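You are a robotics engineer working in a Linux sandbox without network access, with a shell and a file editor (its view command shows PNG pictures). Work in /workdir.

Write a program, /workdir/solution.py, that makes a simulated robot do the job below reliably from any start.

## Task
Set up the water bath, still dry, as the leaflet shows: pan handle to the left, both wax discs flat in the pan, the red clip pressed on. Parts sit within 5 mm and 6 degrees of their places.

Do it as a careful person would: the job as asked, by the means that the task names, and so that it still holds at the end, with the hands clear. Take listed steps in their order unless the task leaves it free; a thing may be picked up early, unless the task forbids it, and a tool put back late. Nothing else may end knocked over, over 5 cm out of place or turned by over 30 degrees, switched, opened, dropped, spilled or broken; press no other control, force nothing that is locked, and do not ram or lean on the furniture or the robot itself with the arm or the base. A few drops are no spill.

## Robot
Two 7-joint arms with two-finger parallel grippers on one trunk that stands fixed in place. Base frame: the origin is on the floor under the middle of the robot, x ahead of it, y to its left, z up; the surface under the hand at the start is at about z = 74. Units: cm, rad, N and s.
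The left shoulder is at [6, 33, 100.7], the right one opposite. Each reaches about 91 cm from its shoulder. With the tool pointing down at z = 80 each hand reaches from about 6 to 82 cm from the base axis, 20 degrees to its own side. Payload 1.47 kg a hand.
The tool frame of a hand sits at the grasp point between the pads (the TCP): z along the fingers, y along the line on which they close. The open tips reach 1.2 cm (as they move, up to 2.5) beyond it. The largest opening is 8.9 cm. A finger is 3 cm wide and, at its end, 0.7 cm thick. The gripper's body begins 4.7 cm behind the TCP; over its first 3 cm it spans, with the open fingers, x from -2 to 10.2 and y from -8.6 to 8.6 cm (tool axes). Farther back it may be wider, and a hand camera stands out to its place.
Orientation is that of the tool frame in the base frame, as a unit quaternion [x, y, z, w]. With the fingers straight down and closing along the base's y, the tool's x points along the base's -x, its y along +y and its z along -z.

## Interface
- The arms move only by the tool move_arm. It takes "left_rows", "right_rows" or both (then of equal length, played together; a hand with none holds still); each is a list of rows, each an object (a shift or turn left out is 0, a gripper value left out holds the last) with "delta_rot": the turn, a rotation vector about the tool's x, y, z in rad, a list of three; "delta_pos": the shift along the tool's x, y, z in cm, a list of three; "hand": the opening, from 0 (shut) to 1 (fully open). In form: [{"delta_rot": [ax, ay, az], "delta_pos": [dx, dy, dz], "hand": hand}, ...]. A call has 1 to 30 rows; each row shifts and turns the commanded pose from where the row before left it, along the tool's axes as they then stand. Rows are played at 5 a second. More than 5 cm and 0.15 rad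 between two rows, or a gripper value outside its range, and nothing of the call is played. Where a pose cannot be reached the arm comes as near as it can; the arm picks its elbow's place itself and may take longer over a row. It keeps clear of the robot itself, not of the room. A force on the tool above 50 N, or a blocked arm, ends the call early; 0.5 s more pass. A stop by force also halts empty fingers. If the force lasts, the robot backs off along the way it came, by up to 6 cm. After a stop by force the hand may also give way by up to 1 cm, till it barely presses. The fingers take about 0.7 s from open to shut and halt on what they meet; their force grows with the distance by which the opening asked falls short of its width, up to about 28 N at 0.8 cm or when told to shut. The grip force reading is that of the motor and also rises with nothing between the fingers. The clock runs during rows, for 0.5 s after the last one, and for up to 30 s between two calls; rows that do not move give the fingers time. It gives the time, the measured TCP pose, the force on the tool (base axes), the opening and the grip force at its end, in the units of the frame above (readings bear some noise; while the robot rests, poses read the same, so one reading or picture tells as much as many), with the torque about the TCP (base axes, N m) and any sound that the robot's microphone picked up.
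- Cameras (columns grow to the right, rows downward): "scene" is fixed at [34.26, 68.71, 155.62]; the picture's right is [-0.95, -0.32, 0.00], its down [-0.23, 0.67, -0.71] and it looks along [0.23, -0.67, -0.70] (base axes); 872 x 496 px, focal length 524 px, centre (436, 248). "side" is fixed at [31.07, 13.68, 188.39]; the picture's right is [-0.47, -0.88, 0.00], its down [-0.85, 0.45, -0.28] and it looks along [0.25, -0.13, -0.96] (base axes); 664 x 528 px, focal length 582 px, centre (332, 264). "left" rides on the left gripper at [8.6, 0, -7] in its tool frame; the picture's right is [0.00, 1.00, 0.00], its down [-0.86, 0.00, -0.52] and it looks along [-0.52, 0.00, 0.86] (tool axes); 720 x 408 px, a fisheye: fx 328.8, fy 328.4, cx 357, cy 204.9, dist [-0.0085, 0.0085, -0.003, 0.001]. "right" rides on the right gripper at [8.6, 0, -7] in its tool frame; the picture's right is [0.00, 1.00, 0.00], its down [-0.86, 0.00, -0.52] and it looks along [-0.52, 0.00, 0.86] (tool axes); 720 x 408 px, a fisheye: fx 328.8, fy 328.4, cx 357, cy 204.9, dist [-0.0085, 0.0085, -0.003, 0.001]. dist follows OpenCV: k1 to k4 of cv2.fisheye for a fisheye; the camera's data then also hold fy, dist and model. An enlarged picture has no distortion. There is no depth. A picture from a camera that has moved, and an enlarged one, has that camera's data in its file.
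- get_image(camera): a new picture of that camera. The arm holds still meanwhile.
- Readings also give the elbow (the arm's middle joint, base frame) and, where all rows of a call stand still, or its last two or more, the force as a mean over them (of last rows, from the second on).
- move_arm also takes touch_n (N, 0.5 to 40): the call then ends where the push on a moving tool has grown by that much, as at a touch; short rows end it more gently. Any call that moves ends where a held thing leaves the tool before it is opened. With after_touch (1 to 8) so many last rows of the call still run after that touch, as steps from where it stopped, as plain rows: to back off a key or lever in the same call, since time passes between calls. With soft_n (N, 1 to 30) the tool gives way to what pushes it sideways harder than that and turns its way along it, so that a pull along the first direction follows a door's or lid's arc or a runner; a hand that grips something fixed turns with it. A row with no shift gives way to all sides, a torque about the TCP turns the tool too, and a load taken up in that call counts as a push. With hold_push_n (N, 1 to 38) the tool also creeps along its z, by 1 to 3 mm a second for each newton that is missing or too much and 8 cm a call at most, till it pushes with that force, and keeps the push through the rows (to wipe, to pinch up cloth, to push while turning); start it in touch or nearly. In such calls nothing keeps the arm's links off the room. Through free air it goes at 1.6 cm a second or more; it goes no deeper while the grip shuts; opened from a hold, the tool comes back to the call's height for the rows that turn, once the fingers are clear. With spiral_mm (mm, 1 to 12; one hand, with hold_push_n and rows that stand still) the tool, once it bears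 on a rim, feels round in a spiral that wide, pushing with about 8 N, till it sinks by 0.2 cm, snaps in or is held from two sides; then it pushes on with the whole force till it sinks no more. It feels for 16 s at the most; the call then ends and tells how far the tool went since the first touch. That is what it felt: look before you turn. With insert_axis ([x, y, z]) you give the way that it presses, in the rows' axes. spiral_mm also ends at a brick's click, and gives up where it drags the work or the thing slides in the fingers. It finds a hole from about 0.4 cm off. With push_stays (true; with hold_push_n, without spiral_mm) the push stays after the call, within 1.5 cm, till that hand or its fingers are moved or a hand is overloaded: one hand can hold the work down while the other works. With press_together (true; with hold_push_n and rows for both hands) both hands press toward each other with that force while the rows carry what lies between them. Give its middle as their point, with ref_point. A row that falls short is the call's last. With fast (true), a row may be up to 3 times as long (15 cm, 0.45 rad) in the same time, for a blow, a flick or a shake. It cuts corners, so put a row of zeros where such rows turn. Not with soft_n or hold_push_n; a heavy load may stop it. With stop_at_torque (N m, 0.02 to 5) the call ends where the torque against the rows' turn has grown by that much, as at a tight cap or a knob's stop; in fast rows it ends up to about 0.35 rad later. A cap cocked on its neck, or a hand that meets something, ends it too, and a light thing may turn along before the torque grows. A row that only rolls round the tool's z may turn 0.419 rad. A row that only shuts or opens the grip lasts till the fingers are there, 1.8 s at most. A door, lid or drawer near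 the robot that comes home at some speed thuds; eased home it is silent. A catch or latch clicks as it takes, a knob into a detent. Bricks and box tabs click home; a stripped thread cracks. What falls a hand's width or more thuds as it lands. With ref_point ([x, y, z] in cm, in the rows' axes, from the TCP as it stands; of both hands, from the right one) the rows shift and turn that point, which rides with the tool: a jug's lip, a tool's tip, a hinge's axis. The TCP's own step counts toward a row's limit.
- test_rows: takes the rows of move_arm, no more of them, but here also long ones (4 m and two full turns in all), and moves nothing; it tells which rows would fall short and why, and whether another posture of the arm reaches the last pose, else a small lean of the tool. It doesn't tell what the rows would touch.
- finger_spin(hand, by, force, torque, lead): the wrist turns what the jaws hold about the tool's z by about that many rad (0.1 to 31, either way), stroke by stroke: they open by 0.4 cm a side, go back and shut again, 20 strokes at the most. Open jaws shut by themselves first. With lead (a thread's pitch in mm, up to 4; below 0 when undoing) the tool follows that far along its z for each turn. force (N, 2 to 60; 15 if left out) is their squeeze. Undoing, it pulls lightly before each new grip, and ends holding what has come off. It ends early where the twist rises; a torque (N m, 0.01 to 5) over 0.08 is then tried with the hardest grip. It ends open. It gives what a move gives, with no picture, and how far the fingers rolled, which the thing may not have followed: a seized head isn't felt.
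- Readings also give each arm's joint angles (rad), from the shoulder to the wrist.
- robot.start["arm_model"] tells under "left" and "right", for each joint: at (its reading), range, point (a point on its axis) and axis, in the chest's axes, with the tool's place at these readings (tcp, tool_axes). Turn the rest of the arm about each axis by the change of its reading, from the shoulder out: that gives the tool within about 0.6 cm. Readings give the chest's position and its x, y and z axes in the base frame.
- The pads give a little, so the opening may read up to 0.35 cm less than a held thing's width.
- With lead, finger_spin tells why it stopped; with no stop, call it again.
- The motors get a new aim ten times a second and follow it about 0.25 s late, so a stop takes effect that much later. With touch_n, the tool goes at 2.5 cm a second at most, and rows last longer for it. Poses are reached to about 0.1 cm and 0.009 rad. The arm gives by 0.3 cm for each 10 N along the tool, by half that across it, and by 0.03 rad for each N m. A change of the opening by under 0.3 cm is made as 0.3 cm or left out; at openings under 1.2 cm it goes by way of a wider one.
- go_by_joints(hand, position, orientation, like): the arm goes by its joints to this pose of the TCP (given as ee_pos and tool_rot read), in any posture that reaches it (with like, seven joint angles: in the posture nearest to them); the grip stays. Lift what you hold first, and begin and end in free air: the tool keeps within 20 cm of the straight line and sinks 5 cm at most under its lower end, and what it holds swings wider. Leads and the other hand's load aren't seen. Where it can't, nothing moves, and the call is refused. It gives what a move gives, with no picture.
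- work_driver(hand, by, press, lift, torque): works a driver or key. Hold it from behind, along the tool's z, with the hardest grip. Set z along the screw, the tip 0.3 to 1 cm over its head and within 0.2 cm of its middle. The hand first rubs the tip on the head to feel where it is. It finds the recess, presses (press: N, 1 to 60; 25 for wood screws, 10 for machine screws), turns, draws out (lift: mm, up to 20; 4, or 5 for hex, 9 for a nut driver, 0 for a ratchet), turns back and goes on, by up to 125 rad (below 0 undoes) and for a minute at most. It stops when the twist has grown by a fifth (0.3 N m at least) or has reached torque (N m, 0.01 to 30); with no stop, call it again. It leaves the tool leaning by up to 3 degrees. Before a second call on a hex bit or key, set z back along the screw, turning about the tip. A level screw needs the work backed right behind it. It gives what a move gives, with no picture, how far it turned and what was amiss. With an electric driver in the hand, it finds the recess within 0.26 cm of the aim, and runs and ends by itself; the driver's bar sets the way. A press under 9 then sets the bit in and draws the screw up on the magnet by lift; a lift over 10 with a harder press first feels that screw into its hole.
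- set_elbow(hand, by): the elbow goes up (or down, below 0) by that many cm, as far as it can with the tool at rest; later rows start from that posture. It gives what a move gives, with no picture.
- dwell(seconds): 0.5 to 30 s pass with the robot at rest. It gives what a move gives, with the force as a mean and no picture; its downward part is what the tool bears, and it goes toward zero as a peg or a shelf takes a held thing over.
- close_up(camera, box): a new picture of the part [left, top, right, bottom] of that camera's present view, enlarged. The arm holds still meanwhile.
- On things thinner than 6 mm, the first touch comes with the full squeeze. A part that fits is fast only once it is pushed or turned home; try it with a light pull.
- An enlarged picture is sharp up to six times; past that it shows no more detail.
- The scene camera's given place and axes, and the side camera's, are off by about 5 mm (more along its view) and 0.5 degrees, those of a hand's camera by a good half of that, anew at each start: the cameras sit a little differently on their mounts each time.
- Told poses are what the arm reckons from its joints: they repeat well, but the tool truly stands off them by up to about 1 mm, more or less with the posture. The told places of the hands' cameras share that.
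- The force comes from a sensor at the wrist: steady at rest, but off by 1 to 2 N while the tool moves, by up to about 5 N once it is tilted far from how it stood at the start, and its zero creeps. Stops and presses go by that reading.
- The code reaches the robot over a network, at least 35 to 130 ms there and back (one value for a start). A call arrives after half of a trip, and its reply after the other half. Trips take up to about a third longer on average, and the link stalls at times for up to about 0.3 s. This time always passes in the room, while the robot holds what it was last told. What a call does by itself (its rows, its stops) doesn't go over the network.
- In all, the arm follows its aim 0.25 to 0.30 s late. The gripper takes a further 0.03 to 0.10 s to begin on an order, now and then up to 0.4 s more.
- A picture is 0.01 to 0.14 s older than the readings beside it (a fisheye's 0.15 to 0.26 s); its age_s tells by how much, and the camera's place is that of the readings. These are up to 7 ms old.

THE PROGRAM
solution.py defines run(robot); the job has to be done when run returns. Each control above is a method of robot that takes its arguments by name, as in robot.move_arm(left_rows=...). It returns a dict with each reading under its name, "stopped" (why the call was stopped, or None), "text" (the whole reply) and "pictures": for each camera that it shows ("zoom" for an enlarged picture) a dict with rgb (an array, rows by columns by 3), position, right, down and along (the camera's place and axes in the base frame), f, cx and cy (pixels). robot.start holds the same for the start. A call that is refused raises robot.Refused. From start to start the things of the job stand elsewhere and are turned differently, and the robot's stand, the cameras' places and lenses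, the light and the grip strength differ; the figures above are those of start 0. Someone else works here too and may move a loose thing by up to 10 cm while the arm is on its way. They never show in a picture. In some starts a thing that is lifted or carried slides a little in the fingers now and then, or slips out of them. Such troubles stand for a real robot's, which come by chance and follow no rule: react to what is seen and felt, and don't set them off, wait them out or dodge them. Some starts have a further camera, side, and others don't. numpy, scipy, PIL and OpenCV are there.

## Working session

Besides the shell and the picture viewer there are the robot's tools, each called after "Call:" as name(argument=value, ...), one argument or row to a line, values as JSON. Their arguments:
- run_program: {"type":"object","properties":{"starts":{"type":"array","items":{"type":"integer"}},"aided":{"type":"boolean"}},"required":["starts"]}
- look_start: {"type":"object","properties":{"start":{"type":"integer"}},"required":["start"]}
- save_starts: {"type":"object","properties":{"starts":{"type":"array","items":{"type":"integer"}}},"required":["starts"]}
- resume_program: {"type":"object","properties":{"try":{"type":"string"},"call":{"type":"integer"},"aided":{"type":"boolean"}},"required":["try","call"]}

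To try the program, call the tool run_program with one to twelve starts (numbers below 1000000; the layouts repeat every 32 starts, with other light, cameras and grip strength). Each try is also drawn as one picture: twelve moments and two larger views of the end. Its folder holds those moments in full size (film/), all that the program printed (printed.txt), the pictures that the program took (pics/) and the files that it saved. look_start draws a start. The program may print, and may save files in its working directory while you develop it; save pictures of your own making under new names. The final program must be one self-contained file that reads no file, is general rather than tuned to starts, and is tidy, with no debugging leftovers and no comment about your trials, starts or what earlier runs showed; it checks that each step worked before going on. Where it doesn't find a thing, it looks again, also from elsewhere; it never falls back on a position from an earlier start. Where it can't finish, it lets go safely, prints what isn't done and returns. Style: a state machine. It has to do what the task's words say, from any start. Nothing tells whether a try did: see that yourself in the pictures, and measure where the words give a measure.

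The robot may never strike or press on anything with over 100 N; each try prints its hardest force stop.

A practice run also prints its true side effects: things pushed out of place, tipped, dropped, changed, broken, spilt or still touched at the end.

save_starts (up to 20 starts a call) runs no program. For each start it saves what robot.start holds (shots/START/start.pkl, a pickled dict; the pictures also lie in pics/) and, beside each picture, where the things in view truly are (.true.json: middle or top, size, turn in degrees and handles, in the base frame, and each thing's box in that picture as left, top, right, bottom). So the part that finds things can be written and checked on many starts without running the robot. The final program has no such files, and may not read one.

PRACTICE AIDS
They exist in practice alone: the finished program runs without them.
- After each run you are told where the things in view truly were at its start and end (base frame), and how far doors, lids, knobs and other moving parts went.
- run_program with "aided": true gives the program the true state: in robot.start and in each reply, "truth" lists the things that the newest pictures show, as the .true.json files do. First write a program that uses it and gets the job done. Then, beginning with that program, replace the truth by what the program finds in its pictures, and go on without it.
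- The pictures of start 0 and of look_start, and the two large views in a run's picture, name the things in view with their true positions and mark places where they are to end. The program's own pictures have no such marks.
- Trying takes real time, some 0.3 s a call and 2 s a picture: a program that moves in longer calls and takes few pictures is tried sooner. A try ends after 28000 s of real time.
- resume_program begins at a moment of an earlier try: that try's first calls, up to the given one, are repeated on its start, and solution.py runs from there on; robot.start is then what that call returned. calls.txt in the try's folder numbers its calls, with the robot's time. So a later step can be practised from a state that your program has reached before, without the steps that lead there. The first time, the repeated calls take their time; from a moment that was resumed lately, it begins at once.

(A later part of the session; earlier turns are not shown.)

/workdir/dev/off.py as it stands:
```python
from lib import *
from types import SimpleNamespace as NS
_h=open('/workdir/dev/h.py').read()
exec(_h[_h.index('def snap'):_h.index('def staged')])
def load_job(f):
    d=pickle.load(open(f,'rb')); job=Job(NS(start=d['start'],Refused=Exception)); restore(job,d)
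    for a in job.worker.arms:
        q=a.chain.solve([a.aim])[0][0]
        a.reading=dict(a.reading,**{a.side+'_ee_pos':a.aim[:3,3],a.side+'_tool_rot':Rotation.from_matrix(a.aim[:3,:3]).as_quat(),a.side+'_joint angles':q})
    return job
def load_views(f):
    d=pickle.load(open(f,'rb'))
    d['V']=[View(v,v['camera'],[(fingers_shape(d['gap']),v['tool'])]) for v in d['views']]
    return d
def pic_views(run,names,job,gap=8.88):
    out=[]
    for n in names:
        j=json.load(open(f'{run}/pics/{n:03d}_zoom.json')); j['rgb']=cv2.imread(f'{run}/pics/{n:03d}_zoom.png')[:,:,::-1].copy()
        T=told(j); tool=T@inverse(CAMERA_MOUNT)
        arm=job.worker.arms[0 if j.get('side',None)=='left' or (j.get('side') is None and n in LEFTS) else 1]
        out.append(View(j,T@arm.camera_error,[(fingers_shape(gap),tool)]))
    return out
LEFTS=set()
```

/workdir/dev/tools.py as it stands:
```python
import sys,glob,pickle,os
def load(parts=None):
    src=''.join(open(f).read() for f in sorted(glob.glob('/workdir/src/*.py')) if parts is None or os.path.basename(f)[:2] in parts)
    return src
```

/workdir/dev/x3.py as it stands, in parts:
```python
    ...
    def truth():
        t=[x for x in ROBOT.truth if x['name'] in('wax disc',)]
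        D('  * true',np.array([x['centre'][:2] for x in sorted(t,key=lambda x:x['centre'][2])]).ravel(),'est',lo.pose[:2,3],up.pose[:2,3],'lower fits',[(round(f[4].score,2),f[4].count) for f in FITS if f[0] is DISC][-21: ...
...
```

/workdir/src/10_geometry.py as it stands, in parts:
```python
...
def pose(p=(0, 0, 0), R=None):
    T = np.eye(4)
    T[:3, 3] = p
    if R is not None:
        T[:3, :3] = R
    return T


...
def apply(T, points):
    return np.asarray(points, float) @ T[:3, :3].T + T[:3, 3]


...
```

```bash
cd /workdir && cat runs/057_start161/printed.txt; ls runs/057_start161/film | head -20; cat > tmp/truth.txt <<'E'
056 131 63 3 62.9 3.0 62.9 3.2 62.9 8.0 63.0 3.1 63.0 3.0 63.0 -0.6
056 132 63 3 63.0 3.1 63.1 3.2 63.2 8.0 63.0 3.1 62.9 3.2 63.1 -0.5
056 133 63 3 63.1 3.0 63.2 3.0 63.1 7.8 63.2 2.9 63.2 2.9 63.2 -0.8
056 134 68 13 68.1 13.0 68.1 12.9 68.2 18.0 68.1 13.0 68.2 13.1 67.9 9.4
056 135 63 -2 63.1 -2.0 63.1 -1.9 63.3 2.7 62.8 -2.1 63.1 -2.0 63.0 -5.8
056 136 63 3 63.0 3.0 63.0 3.2 63.1 8.0 62.9 3.2 62.9 3.2 63.0 -0.5
056 137 63 3 63.2 3.0 63.1 3.0 63.2 7.7 63.1 2.9 63.0 2.9 63.1 -0.9
056 138 63 3 62.9 3.0 63.0 3.0 62.9 7.7 63.0 2.8 62.9 3.0 62.9 -0.9
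056 139 63 3 63.1 3.1 63.1 3.2 63.1 8.1 63.2 3.1 63.2 3.2 63.0 -0.4
056 140 63 -2 63.1 -2.0 63.1 -1.9 63.2 3.0 63.0 -1.9 63.1 -1.9 63.2 -5.5
056 141 68 -2 68.1 -2.0 68.0 -2.1 68.2 2.8 68.3 -1.9 68.2 -2.1 68.1 -5.7
056 142 63 3 63.0 3.0 63.1 2.9 63.1 7.8 63.1 3.0 63.3 3.0 63.1 -0.7
057 143 63 -7 63.1 -6.8 63.2 -7.0 63.2 -2.0 63.3 -6.9 63.2 -6.9 63.3 -10.6
057 144 63 3 63.0 3.0 63.0 3.0 63.1 7.9 63.1 3.0 63.1 3.0 62.8 -0.6
057 145 63 8 63.1 8.0 63.1 8.1 63.1 12.9 63.1 7.8 63.1 8.1 63.2 4.3
057 146 63 -7 63.0 -7.1 63.1 -7.0 63.1 -2.2 63.2 -7.1 63.1 -7.2 63.2 -10.8
057 147 68 -2 68.0 -2.1 68.1 -2.0 68.1 2.8 68.1 -2.1 67.8 -1.9 68.0 -5.8
057 148 63 13 63.1 13.0 63.2 12.9 63.1 17.7 63.1 12.8 63.1 13.0 63.2 9.2
057 160 63 -7 63.1 -6.8 63.0 -6.9 63.1 -2.2 63.1 -7.0 63.2 -7.2 63.2 -10.7
057 161 63 8 63.2 8.0 63.2 7.9 63.2 12.6 63.3 7.7 63.3 7.9 63.4 4.1
057 162 68 8 68.1 8.2 68.1 8.2 68.2 13.0 68.1 8.1 68.0 8.1 68.1 4.5
057 163 63 3 62.8 3.0 62.9 3.1 62.9 7.9 63.0 2.9 62.9 3.0 62.9 -0.6
057 164 63 3 63.0 3.2 63.1 3.2 63.2 8.1 63.1 3.3 63.1 3.4 63.1 -0.5
057 165 63 3 62.9 3.0 63.0 2.9 63.0 7.7 62.9 2.9 62.9 2.8 63.1 -0.9
E
cat > dev/acc.py <<'E'
import sys,glob; sys.path.insert(0,'/workdir/dev')
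from off import *
T=[];B=[];W=[]
for l in open('tmp/truth.txt'):
    w=l.split(); v=np.array(w[2:],float).reshape(-1,2)
    if sys.argv[1:] and w[0] not in sys.argv[1:]: continue
    sc=load_job(glob.glob(f'runs/{w[0]}_start{w[1]}/s*_FINISH.pkl')[0]).scene
    nom=v[0]+[[0,0],[0,0],[0,4.87],[0,0],[0,0],[0,-3.67]]
    b=np.array([sc.pot.pose[:2,3],sc.collar.pose[:2,3],apply(sc.pan.pose,(-4.87,0,5))[:2],sc.discs[0].pose[:2,3],sc.discs[1].pose[:2,3],sc.clip.pose[:2,3]])
    T.append(v[1:]-nom); B.append(b-v[1:]); W.append(sc.warmer.pose[:2,3]-v[0])
    print(w[1],'Werr',W[-1].round(2),'true',np.linalg.norm(T[-1],axis=1).round(2),'belief-true',np.linalg.norm(B[-1],axis=1).round(2))
T,B,W=map(np.array,(T,B,W))
print('warmer',W.mean(0),W.std(0))
for i,n in enumerate('pot collar pan lower upper clip'.split()):
    P=T[:,i]+B[:,i]-W
    print(n,'true',T[:,i].mean(0).round(2),T[:,i].std(0).round(2),'belief-true',B[:,i].mean(0).round(2),B[:,i].std(0).round(2),'believed err',P.mean(0).round(2),P.std(0).round(2))
E
python3 dev/acc.py
```

```text
set_down: the right arm stopped in row 10 (right hand): the held thing left the tool; the commanded pose is now the measured one
The water bath is set up.
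00_0s.png
01_25s.png
02_65s.png
03_133s.png
04_167s.png
05_210s.png
06_279s.png
07_350s.png
08_434s.png
09_618s.png
10_763s.png
11_937s.png
131 Werr [-0.03  0.09] true [0.1  0.22 0.16 0.1  0.   0.07] belief-true [0.08 0.14 0.14 0.15 0.19 0.18]
132 Werr [0.04 0.06] true [0.1  0.22 0.24 0.1  0.22 0.2 ] belief-true [0.07 0.11 0.09 0.11 0.1  0.12]
133 Werr [ 0.07 -0.05] true [0.1  0.2  0.12 0.22 0.22 0.24] belief-true [0.08 0.13 0.13 0.09 0.06 0.06]
134 Werr [0.07 0.  ] true [0.1  0.14 0.24 0.1  0.22 0.12] belief-true [0.02 0.11 0.05 0.11 0.02 0.09]
135 Werr [0.05 0.01] true [0.1  0.14 0.34 0.22 0.1  0.13] belief-true [0.09 0.09 0.12 0.21 0.02 0.09]
136 Werr [-0.04  0.05] true [0.   0.2  0.16 0.22 0.22 0.17] belief-true [0.09 0.05 0.11 0.08 0.08 0.06]
137 Werr [ 0.09 -0.06] true [0.2  0.1  0.26 0.14 0.1  0.25] belief-true [0.13 0.15 0.14 0.13 0.16 0.14]
138 Werr [-0.06  0.04] true [0.1  0.   0.2  0.2  0.1  0.25] belief-true [0.16 0.05 0.03 0.12 0.11 0.06]
139 Werr [-0.01  0.06] true [0.14 0.22 0.25 0.22 0.28 0.27] belief-true [0.04 0.03 0.06 0.05 0.07 0.04]
140 Werr [0.02 0.03] true [0.1  0.14 0.24 0.1  0.14 0.26] belief-true [0.1  0.05 0.13 0.08 0.08 0.09]
141 Werr [-0.01 -0.02] true [0.1  0.1  0.21 0.32 0.22 0.1 ] belief-true [0.03 0.09 0.08 0.09 0.03 0.05]
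142 Werr [0.03 0.07] true [0.   0.14 0.12 0.1  0.3  0.1 ] belief-true [0.16 0.13 0.14 0.11 0.2  0.1 ]
143 Werr [0.05 0.2 ] true [0.22 0.2  0.24 0.32 0.22 0.31] belief-true [0.01 0.24 0.22 0.25 0.19 0.27]
144 Werr [-0.08  0.03] true [0.   0.   0.1  0.1  0.1  0.21] belief-true [0.14 0.15 0.14 0.11 0.05 0.04]
145 Werr [-0.    0.05] true [0.1  0.14 0.1  0.22 0.14 0.2 ] belief-true [0.09 0.03 0.1  0.08 0.09 0.16]
146 Werr [-0.01 -0.02] true [0.1  0.1  0.12 0.22 0.22 0.24] belief-true [0.02 0.04 0.02 0.03 0.05 0.06]
147 Werr [ 0.02 -0.07] true [0.1  0.1  0.12 0.14 0.22 0.13] belief-true [0.11 0.06 0.12 0.07 0.09 0.02]
148 Werr [ 0.07 -0.03] true [0.1  0.22 0.2  0.22 0.1  0.24] belief-true [0.09 0.04 0.07 0.1  0.12 0.06]
160 Werr [0.02 0.02] true [0.22 0.1  0.12 0.1  0.28 0.2 ] belief-true [0.07 0.1  0.13 0.09 0.11 0.07]
161 Werr [ 0.14 -0.11] true [0.2  0.22 0.34 0.42 0.32 0.46] belief-true [0.13 0.14 0.13 0.14 0.1  0.07]
162 Werr [-0.03  0.2 ] true [0.22 0.22 0.24 0.14 0.1  0.2 ] belief-true [0.08 0.04 0.09 0.09 0.05 0.07]
163 Werr [-0.16  0.04] true [0.2  0.14 0.1  0.1  0.1  0.12] belief-true [0.07 0.11 0.12 0.11 0.12 0.09]
164 Werr [-0.03  0.12] true [0.2  0.22 0.3  0.32 0.41 0.2 ] belief-true [0.05 0.05 0.12 0.11 0.07 0.11]
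165 Werr [-0.08  0.01] true [0.1  0.1  0.17 0.14 0.22 0.25] belief-true [0.08 0.04 0.01 0.03 0.01 0.1 ]
warmer [0.006 0.031] [0.064 0.074]
pot true [0.04 0.03] [0.1  0.08] belief-true [-0.02 -0.01] [0.06 0.07] believed err [ 0.01 -0.01] [0.07 0.09]
collar true [0.08 0.05] [0.08 0.11] belief-true [0.01 0.02] [0.06 0.08] believed err [0.08 0.04] [0.06 0.09]
pan true [ 0.12 -0.  ] [0.1  0.14] belief-true [0.   0.05] [0.07 0.08] believed err [0.11 0.01] [0.09 0.13]
lower true [ 0.09 -0.02] [0.12 0.14] belief-true [0.03 0.03] [0.07 0.08] believed err [ 0.11 -0.02] [0.11 0.12]
upper true [0.08 0.02] [0.14 0.14] belief-true [0.02 0.03] [0.06 0.07] believed err [0.09 0.03] [0.12 0.11]
clip true [ 0.09 -0.01] [0.14 0.15] belief-true [-0.01  0.05] [0.06 0.07] believed err [0.08 0.01] [0.11 0.13]
```

```bash
cd /workdir; ls; wc -l src/*.py; cat dev/b.py
```

```text
dev
pics
runs
shots
solution.py
src
start0
tmp
    19 src/00_head.py
   300 src/10_geometry.py
   116 src/20_shapes.py
   187 src/30_edges.py
   248 src/40_search.py
   240 src/50_arm.py
   300 src/60_parts.py
   371 src/70_planner.py
   409 src/80_skills.py
   342 src/90_job.py
  2532 total
# usage: b.py "{opts}" [extra files]   |  b.py final
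import sys; sys.path.insert(0,'/workdir/dev')
from tools import load
s=load()
if sys.argv[1:]!=['final']:
    s+=open('/workdir/dev/h.py').read().replace('__OPT__',sys.argv[1] if len(sys.argv)>1 else '{}')
    for f in sys.argv[2:]: s+='\n'+open(f).read()
open('/workdir/solution.py','w').write(s); compile(s,'solution.py','exec')
```

```bash
cd /workdir; cat src/00_head.py src/10_geometry.py src/20_shapes.py
```

```text
"""Set up the water bath as its leaflet shows it.

The parts are found by fitting edge models to close-ups of the hand cameras.  Grasps and
places are chosen against a collision and reach model, and a state machine puts the parts
on in the leaflet's order, checking each one.  Units: cm, N, rad.
"""
import heapq
import itertools
from contextlib import suppress
from dataclasses import dataclass, field, replace
from enum import Enum, auto
from functools import cached_property, lru_cache

import cv2
import numpy as np
from scipy import ndimage
from scipy.spatial import ConvexHull
from scipy.spatial.transform import Rotation


# ---------------------------------------------------------------------------------------------
# Poses and solids
# ---------------------------------------------------------------------------------------------

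EX, EY, EZ = np.eye(3)
DEG = np.pi / 180


def unit(v):
    v = np.asarray(v, float)
    return v / np.maximum(np.linalg.norm(v, axis=-1, keepdims=True), 1e-12)


def wrap(angle, period=2 * np.pi):
    return (angle + period / 2) % period - period / 2


def turn(rotvec):
    return Rotation.from_rotvec(rotvec).as_matrix()


def rotvec(R):
    return Rotation.from_matrix(R).as_rotvec()


def turn_onto(a, b):
    """The smallest rotation that takes direction a to direction b."""
    axis = np.cross(a, b)
    if np.linalg.norm(axis) < 1e-9:
        axis = np.cross(a, EX if abs(a[0]) < 0.9 else EY)
    return turn(unit(axis) * angle_between(a, b))


def angle_between(a, b):
    return np.arccos(np.clip(np.sum(unit(a) * unit(b), axis=-1), -1, 1))


def pose(p=(0, 0, 0), R=None):
    T = np.eye(4)
    T[:3, 3] = p
    if R is not None:
        T[:3, :3] = R
    return T


def inverse(T):
    return pose(-T[:3, :3].T @ T[:3, 3], T[:3, :3].T)


def apply(T, points):
    return np.asarray(points, float) @ T[:3, :3].T + T[:3, 3]


def shifted(T, shift):
    return pose(T[:3, 3] + shift, T[:3, :3])


def nudged(T, step, about):
    """T shifted by step[:3] and turned by step[3:] about a point."""
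    R = turn(step[3:])
    return pose(about + step[:3] + R @ (T[:3, 3] - about), R @ T[:3, :3])


def blend(a, b, share):
    return pose(a[:3, 3] + share * (b[:3, 3] - a[:3, 3]),
                a[:3, :3] @ turn(share * rotvec(a[:3, :3].T @ b[:3, :3])))


def separation(a, b):
    """The distance and the angle between two poses."""
    return np.linalg.norm(a[:3, 3] - b[:3, 3]), np.linalg.norm(rotvec(a[:3, :3].T @ b[:3, :3]))


def heading(T):
    return np.arctan2(T[1, 0], T[0, 0])


def tilt(T):
    return angle_between(T[:3, 2], EZ)


def levelled(T, centre):
    """T turned about a point of its own frame till its z stands upright."""
    return nudged(T, np.concatenate([np.zeros(3), rotvec(turn_onto(T[:3, 2], EZ))]), apply(T, centre))


def ring_points(count):
    a = np.arange(count) * 2 * np.pi / count
    return np.stack([np.cos(a), np.sin(a), 0 * a], axis=1)


def edge_rows(points, tangent, face_a, face_b, crease):
    """Edge samples as rows: point, tangent, the normals of both faces, and whether the edge
    shows where it is no outline."""
    columns = [np.broadcast_to(c, np.shape(points)) for c in (points, tangent, face_a, face_b)]
    return np.hstack(columns + [np.full((len(points), 1), float(crease))])


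def line_points(a, b, spacing):
    count = max(1, int(np.linalg.norm(b - a) / spacing + 0.37))
    return a + np.outer((np.arange(count) + 0.5) / count, b - a)


class Tube:
    """A hollow or full cylinder along z.  `rims` names the circles that show as edges: outer
    (o) or inner (i), top (t) or bottom (b)."""

    def __init__(self, inner, outer, z0, z1, at=(0, 0), rims="ot ob it ib", sides=True):
        self.inner, self.outer, self.z0, self.z1 = inner, outer, z0, z1
        self.at = np.array([at[0], at[1], 0.0])
        self.rims, self.sides = rims.split(), sides

    def edges(self, spacing):
        rows = []
        for rim in self.rims:
            radius, side = (self.outer, 1) if rim[0] == "o" else (self.inner, -1)
            z, face = (self.z1, EZ) if rim[1] == "t" else (self.z0, -EZ)
            if radius > 0:
                out = ring_points(max(12, int(2 * np.pi * radius / spacing + 0.37)))
                rows.append(edge_rows(self.at + radius * out + z * EZ, np.cross(EZ, out),
                                      face, side * out, True))
        if self.sides:
            half = turn(EZ * np.pi / 64)
            for out in ring_points(64):
                foot = self.at + self.outer * out
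                line = line_points(foot + self.z0 * EZ, foot + self.z1 * EZ, spacing)
                rows.append(edge_rows(line, EZ, half @ out, half.T @ out, False))
        return rows

    def distance(self, points):
        r = np.hypot(points[..., 0] - self.at[0], points[..., 1] - self.at[1])
        dr = np.maximum(r - self.outer, self.inner - r) if self.inner else r - self.outer
        dz = np.maximum(points[..., 2] - self.z1, self.z0 - points[..., 2])
        return np.hypot(np.maximum(dr, 0), np.maximum(dz, 0)) + np.minimum(np.maximum(dr, dz), 0)

    def blocks(self, points, eye, grow):
        """Which of the lines from the points to the eye pass through the solid."""
        start, way = points - self.at, eye - points
        dz = np.where(np.abs(way[:, 2]) < 1e-9, 1e-9, way[:, 2])
        ta, tb = (self.z0 - grow - start[:, 2]) / dz, (self.z1 + grow - start[:, 2]) / dz
        a = np.sum(way[:, :2] ** 2, axis=1) + 1e-12
        mid = -np.sum(way[:, :2] * start[:, :2], axis=1) / a
        miss = np.sum((start[:, :2] + mid[:, None] * way[:, :2]) ** 2, axis=1)
        half = np.sqrt(np.maximum((self.outer + grow) ** 2 - miss, 0) / a)
        near = np.maximum(np.maximum(np.minimum(ta, tb), mid - half), 0)
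        far = np.minimum(np.minimum(np.maximum(ta, tb), mid + half), 1)
        if not self.inner:
            return near < far
        half = np.sqrt(np.maximum((self.inner - grow) ** 2 - miss, 0) / a)
        return (near < far) & ((near < mid - half) | (far > mid + half))

    def outline(self):
        ring = self.at + self.outer * ring_points(24)
        return np.vstack([ring + self.z0 * EZ, ring + self.z1 * EZ])

    def skin(self, spacing):
        spacing = min(spacing, 0.8)
        levels = np.linspace(self.z0, self.z1, int((self.z1 - self.z0) / spacing) + 2)
        radii = np.linspace(self.inner, self.outer, int((self.outer - self.inner) / spacing) + 2)
        circles = [(self.outer, z) for z in levels]
        circles += [(r, z) for r in radii[:-1] for z in (self.z0, self.z1)]
        return np.vstack([self.at + r * ring_points(int(2 * np.pi * r / spacing) + 4) + z * EZ
                          for r, z in circles])


class Hull:
    """The convex hull of some corners.  `shows` is "all", "outline" or "none"."""

    def __init__(self, corners, shows="all"):
        self.hull = ConvexHull(np.asarray(corners, float))
        self.planes = np.unique(np.round(self.hull.equations, 6), axis=0)
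        self.shows = shows

    def _lines(self):
        hull = self.hull
        for i, (triangle, neighbours) in enumerate(zip(hull.simplices, hull.neighbors)):
            for k, j in enumerate(neighbours):
                na, nb = hull.equations[i, :3], hull.equations[j, :3]
                if i < j and na @ nb < 0.9999:
                    ends = sorted(np.delete(triangle, k))
                    yield ends, na, nb

    def edges(self, spacing):
        rows = []
        if self.shows != "none":
            for ends, na, nb in sorted(self._lines(), key=lambda line: line[0]):
                a, b = self.hull.points[ends]
                if np.linalg.norm(b - a) > spacing / 2:
                    rows.append(edge_rows(line_points(a, b, spacing), unit(b - a), na, nb,
                                          self.shows == "all" and na @ nb < 0.6))
        return rows

    def distance(self, points):
        return np.max(points @ self.planes[:, :3].T + self.planes[:, 3], axis=-1)

    def blocks(self, points, eye, grow):
        height = points @ self.planes[:, :3].T + self.planes[:, 3] - grow
        rate = (eye - points) @ self.planes[:, :3].T
        t = -height / np.where(np.abs(rate) < 1e-9, 1e-9, rate)
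        leaving = rate > -1e-9
        near = np.maximum(np.where(leaving, 0, t).max(axis=1), 0)
        far = np.minimum(np.where(leaving, t, 1).min(axis=1), 1)
        return near < far

    def outline(self):
        return self.hull.points[self.hull.vertices]

    def skin(self, spacing):
        points = [self.outline()]
        points += [line_points(*self.hull.points[ends], spacing) for ends, _, _ in self._lines()]
        for a, b, c in self.hull.points[self.hull.simplices]:
            n = int(np.sqrt(np.linalg.norm(np.cross(b - a, c - a))) / spacing) + 1
            points += [[a + (b - a) * i / n + (c - a) * j / n]
                       for i in range(1, n) for j in range(1, n - i + 1)]
        return np.vstack(points)


def box_corners(x, y, z):
    return np.array(list(itertools.product(x, y, z)), float)


def box(x, y, z, shows="all", bevel=0.0, yaw=0.0):
    """A box between pairs of limits, its edges cut back by `bevel`, turned about z."""
    if bevel:
        limits = np.sort([x, y, z], axis=1)
        inset = limits + [bevel, -bevel]
        corners = np.vstack([box_corners(*[limits[k] if k == axis else inset[k] for k in range(3)])
                             for axis in range(3)])
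    else:
        corners = box_corners(x, y, z)
    return Hull(corners @ turn(EZ * yaw).T, shows)


def prism(outline, z0, z1, shows="all"):
    return Hull([(x, y, z) for x, y in outline for z in (z0, z1)], shows)


def cone(first, second, count):
    """A smooth solid between two circles, each given by its radius and height."""
    return Hull(np.vstack([radius * ring_points(count) + z * EZ for radius, z in (first, second)]), "outline")


def both(value):
    return -value, value


class Shape:
    """A rigid thing: solids in its own frame, with samples of its edges and of its skin.
    `marks` add edges but no matter."""

    def __init__(self, solids, spacing=0.4, marks=()):
        self.solids, self.spacing, self.marks = list(solids), spacing, list(marks)
        outlines = [solid.outline() for solid in self.solids]
        self.bounds = [(o.min(axis=0), o.max(axis=0)) for o in outlines]
        self.outline = np.vstack(outlines)
        self.centre = (self.outline.min(axis=0) + self.outline.max(axis=0)) / 2
        self.radius = np.linalg.norm(self.outline - self.centre, axis=1).max()

    @cached_property
    def edges(self):
        return np.vstack([rows for solid in self.solids + self.marks
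                          for rows in solid.edges(self.spacing)])

    @cached_property
    def skin(self):
        return np.vstack([solid.skin(np.clip(np.linalg.norm(high - low) / 12, 0.4, 2.5))
                          for solid, (low, high) in zip(self.solids, self.bounds)])

    def gap_to(self, points, most):
        """The least distance from the points to the shape, up to `most`."""
        points = points[np.sum((points - self.centre) ** 2, axis=1) < (self.radius + most) ** 2]
        for solid, (low, high) in zip(self.solids, self.bounds):
            near = points[np.all((points > low - abs(most)) & (points < high + abs(most)), axis=1)]
            if len(near):
                most = min(most, solid.distance(near).min())
        return most

    def blocks(self, points, eye, grow):
        way = eye - points
        along = np.sum((self.centre - points) * way, axis=1) / np.sum(way ** 2, axis=1)
        nearest = points + np.clip(along, 0, 1)[:, None] * way
        near = np.linalg.norm(nearest - self.centre, axis=1) < self.radius + grow
        hidden = np.zeros(len(points), bool)
        if near.any():
            hidden[near] = np.any([s.blocks(points[near], eye, grow) for s in self.solids], axis=0)
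        return hidden


def clearance(shape, T, things, most):
    """The least distance, up to `most`, between a shape at pose T and (shape, pose) pairs."""
    centre, least = apply(T, shape.centre), most
    for other, place in things:
        if np.linalg.norm(apply(place, other.centre) - centre) < shape.radius + other.radius + least:
            relative = inverse(place) @ T
            gap = other.gap_to(apply(relative, shape.skin), max(least, 1.0))
            if gap < 1.0 and other.radius < 20:
                gap = shape.gap_to(apply(inverse(relative), other.skin), gap)
            least = min(least, gap)
    return least

# ---------------------------------------------------------------------------------------------
# The things and the hand.  A part's origin is the middle of its foot.  In the finished bath all
# parts have the warmer's axes: x to the robot's right, y away from it.
# ---------------------------------------------------------------------------------------------

PLATE_TOP, BOARD_THICKNESS, COLLAR_PLAY = 5.75, 1.3, 0.35
PAN_FLARE, TAB_X, TAB_TOP = 0.087, 4.635, 10.2
SLOT_X, EYE_X, CLIP_TOP = 0.962, -0.83, 2.2
STEM_LENGTH = 7.6

WARMER = Shape([Tube(0, 6.43, 4.9, PLATE_TOP - 0.1, rims="ot", sides=False),
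                box(both(7.47), both(7.47), (0.53, 4.92), "outline", bevel=0.5),
                box((2.4, 4.5), (-8.8, -7.4), (1.4, 3.5), "none")], 0.5)
BOARD = Shape([box(both(38), (-17, 15), (-BOARD_THICKNESS, 0))], 1.0)
TABLE = Shape([box(both(90), (-21, 60), (-9, -BOARD_THICKNESS), "none")])
BLOCK = Shape([box((12, 15), (8, 11), (0, 4.6))], 0.2)
PEG = Shape([box((14.35, 14.65), (0.8, 2.2), (0, 1.9))], 0.1)
ON_PEG = [pose((14.5 - SLOT_X, 1.5, 0.65))]
IN_BLOCK = [pose((13.6, 9.4, STEM_LENGTH + z)) for z in (0.3, 0.9, 1.5)]


def leaflet_shape(half_width, height=26.5):
    """The leaning leaflet; its origin is the middle of its front lower edge."""
    depth = 0.71 * height
    face = [(x, y, z) for x in both(half_width) for y, z in ((0, 0), (depth, height))]
    return Shape([Hull(face + [(x, depth + 1, 0) for x in both(half_width)], "outline")], 1.0)


LEAFLET = leaflet_shape(21)
LEAFLET_ROOM, LEAFLET_ROOM_PLACE = leaflet_shape(38), pose((0, 16, -BOARD_THICKNESS))

POT = Shape([Tube(6.9, 7.16, 5.7, 5.92, rims="ot it", sides=False),
             Tube(6.9, 7.05, 0.5, 5.7, rims=""),
             Tube(0, 6.9, 0, 0.25, rims="", sides=False)]
            + [box(both(1.54), (s * 7.0, s * 8.73), (3.75, 5.1), "outline", bevel=0.15)
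               for s in both(1)], 0.5)
TRIVET = Shape([Tube(2.575, 3.79, 0, 1.62)]
               + [box((3.5, 6.5), both(0.27), (0, 1.6), yaw=k * 120 * DEG) for k in range(3)], 0.3)
COLLAR = Shape([Tube(4.58, 7.6, 0.8, 1.04, rims="ot it", sides=False),
                Tube(6.2, 6.7, 0, 0.8, rims="", sides=False)]
               + [Tube(0, 0.78, 1.04, 2.72, at=(0, s * 6.4), rims="ot") for s in both(1)], 0.4,
               marks=[Tube(4.39, 5, 0.75, 1, rims="ib", sides=False)])
PAN = Shape([Tube(4.23, 4.48, 8.2, 8.41, rims="ot it", sides=False),
             Tube(0, 3.7, 0, 0.22, rims="", sides=False)]
            + [Tube(3.6 + PAN_FLARE * z, 3.73 + PAN_FLARE * z, z, z + 2, rims="", sides=False)
               for z in (0.3, 2.3, 4.3, 6.2)]
            + [Hull(np.vstack([box_corners((4.487, 4.783), both(0.68), (7.1, TAB_TOP - 0.18)),
                               box_corners((4.487, 4.783), both(0.5), (TAB_TOP,))])),
               box((-14.45, -5.83), both(0.87), (7.14, 8.51), "outline", bevel=0.25),
               box((-6, -4.3), both(0.59), (7.75, 7.98))], 0.25,
            marks=[cone((3.75, 0), (4.48, 8.41), 48), Tube(3.57, 5, 0.27, 1, rims="ib", sides=False)])
HANDLE_ROOM = Shape([box((-15.2, -7), both(2.0), (6.6, 9.0), "none")])
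DISC = Shape([Tube(0, 2.6, 0.15, 1.45, sides=False), Tube(0, 2.45, 0, 1.6, sides=False)], 0.3)
CLIP = Shape([box((0.274, 1.65), both(1.18), (0, CLIP_TOP)),
              prism([(x, s * y) for x, y in ((0.32, 0.8), (-1.23, 0.8), (-1.63, 0.4))
                     for s in both(1)], 1.03, CLIP_TOP + 0.03)], 0.12,
             marks=[Tube(0, 0.47, 1, CLIP_TOP + 0.03, at=(EYE_X, 0), rims="ot", sides=False)])
THERMOMETER = Shape([Tube(0, 1.89, 0, 1.2), cone((1.85, 0), (1.65, -0.2), 36), Tube(0, 0.48, -1.0, 0, rims=""),
                     Tube(0, 0.17, 0.4 - STEM_LENGTH, -0.5, rims=""),
                     cone((0.17, 0.4 - STEM_LENGTH), (0.05, -STEM_LENGTH), 12)], 0.2)

FULL_GAP, PAD_CORNER = 8.9, 1.4
CAMERA_MOUNT = pose((8.625, 0, -7.09), turn(-31.144 * DEG * EY) @ turn(90 * DEG * EZ))
HAND_BODY = Hull(np.vstack([box_corners((-2.7, 3.6), both(5.3), (-4.7,)),
                            box_corners(both(4.1), both(5.3), (-16,))]), "none")
WRIST = [box((-5.8, -3.3), both(1.6), (-12, -8.2), "none"),
         Hull(apply(CAMERA_MOUNT, box_corners(both(1.5), both(1.5), (-2.9, 0.2))), "none"),
         Hull(np.vstack([box_corners((3, 4), both(0.7), (-13.2, -11.6)),
                         box_corners((8.5, 10), both(0.7), (-10, -8.2))]), "none"),
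         Tube(0, 4.8, -21, -15, rims="", sides=False),
         prism(10 * ring_points(8)[:, :2], -30, -20, "none")]


def finger_reach(gap):
    """How far the fingertips stand beyond the TCP at an opening."""
    return np.sqrt(5.5 ** 2 - (gap / 2 - 0.9) ** 2) - 3.04


def finger_solids(gap, side):
    y, tip = gap / 2, finger_reach(gap)

    def slab(half_outline, y0, y1):
        return Hull([(s * x, side * (y + dy), tip - depth) for x, depth in half_outline
                     for s in both(1) for dy in (y0, y1)], "outline")

    def link(joints, radius, half_width, shows):
        return Hull([(x, side * (cy + a), cz + b) for x in both(half_width) for cy, cz in joints
                     for a, b, _ in radius * ring_points(12)], shows)

    pivot = (y + 2.6, tip - 6.05)
    inner_pivot = (y + 1.09, tip - 4.58)
    swing = unit(np.subtract(pivot, (3.5, -9.09)))
    knuckle = pivot + 1.6 * swing[::-1] * [1, -1] - 0.5 * swing
    return [slab([(1.57, 3.99), (1.57, 0.37), (1.46, 0.11), (1.2, 0)], 0.2, 0.69),
            slab([(1.545, 3.86), (1.545, 0.33), (1.3, 0.09)], 0.01, 0.2),
            slab([(0.73, 4.2), (0.73, 1.38), (0.63, 1.01), (0.37, 0.75), (0, 0.65)], 0.69, 1.4),
            link([inner_pivot, (2, -7.59)], 0.6, 1.32, "outline"),
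            link([inner_pivot, pivot], 0.68, 0.9, "none"),
            link([pivot, knuckle, (4.5, -9.09)], 0.7, 0.7, "none")]


@lru_cache(maxsize=None)
def _hand_shape(gap, whole):
    return Shape(finger_solids(gap, 1) + finger_solids(gap, -1) + [HAND_BODY] + WRIST * whole, 0.15)


def fingers_shape(gap):
    """What the hand's own camera can see of it."""
    return _hand_shape(round(float(gap), 2), False)


def hand_shape(gap):
    """All that must keep clear of things."""
    return _hand_shape(round(float(gap), 1), True)
```

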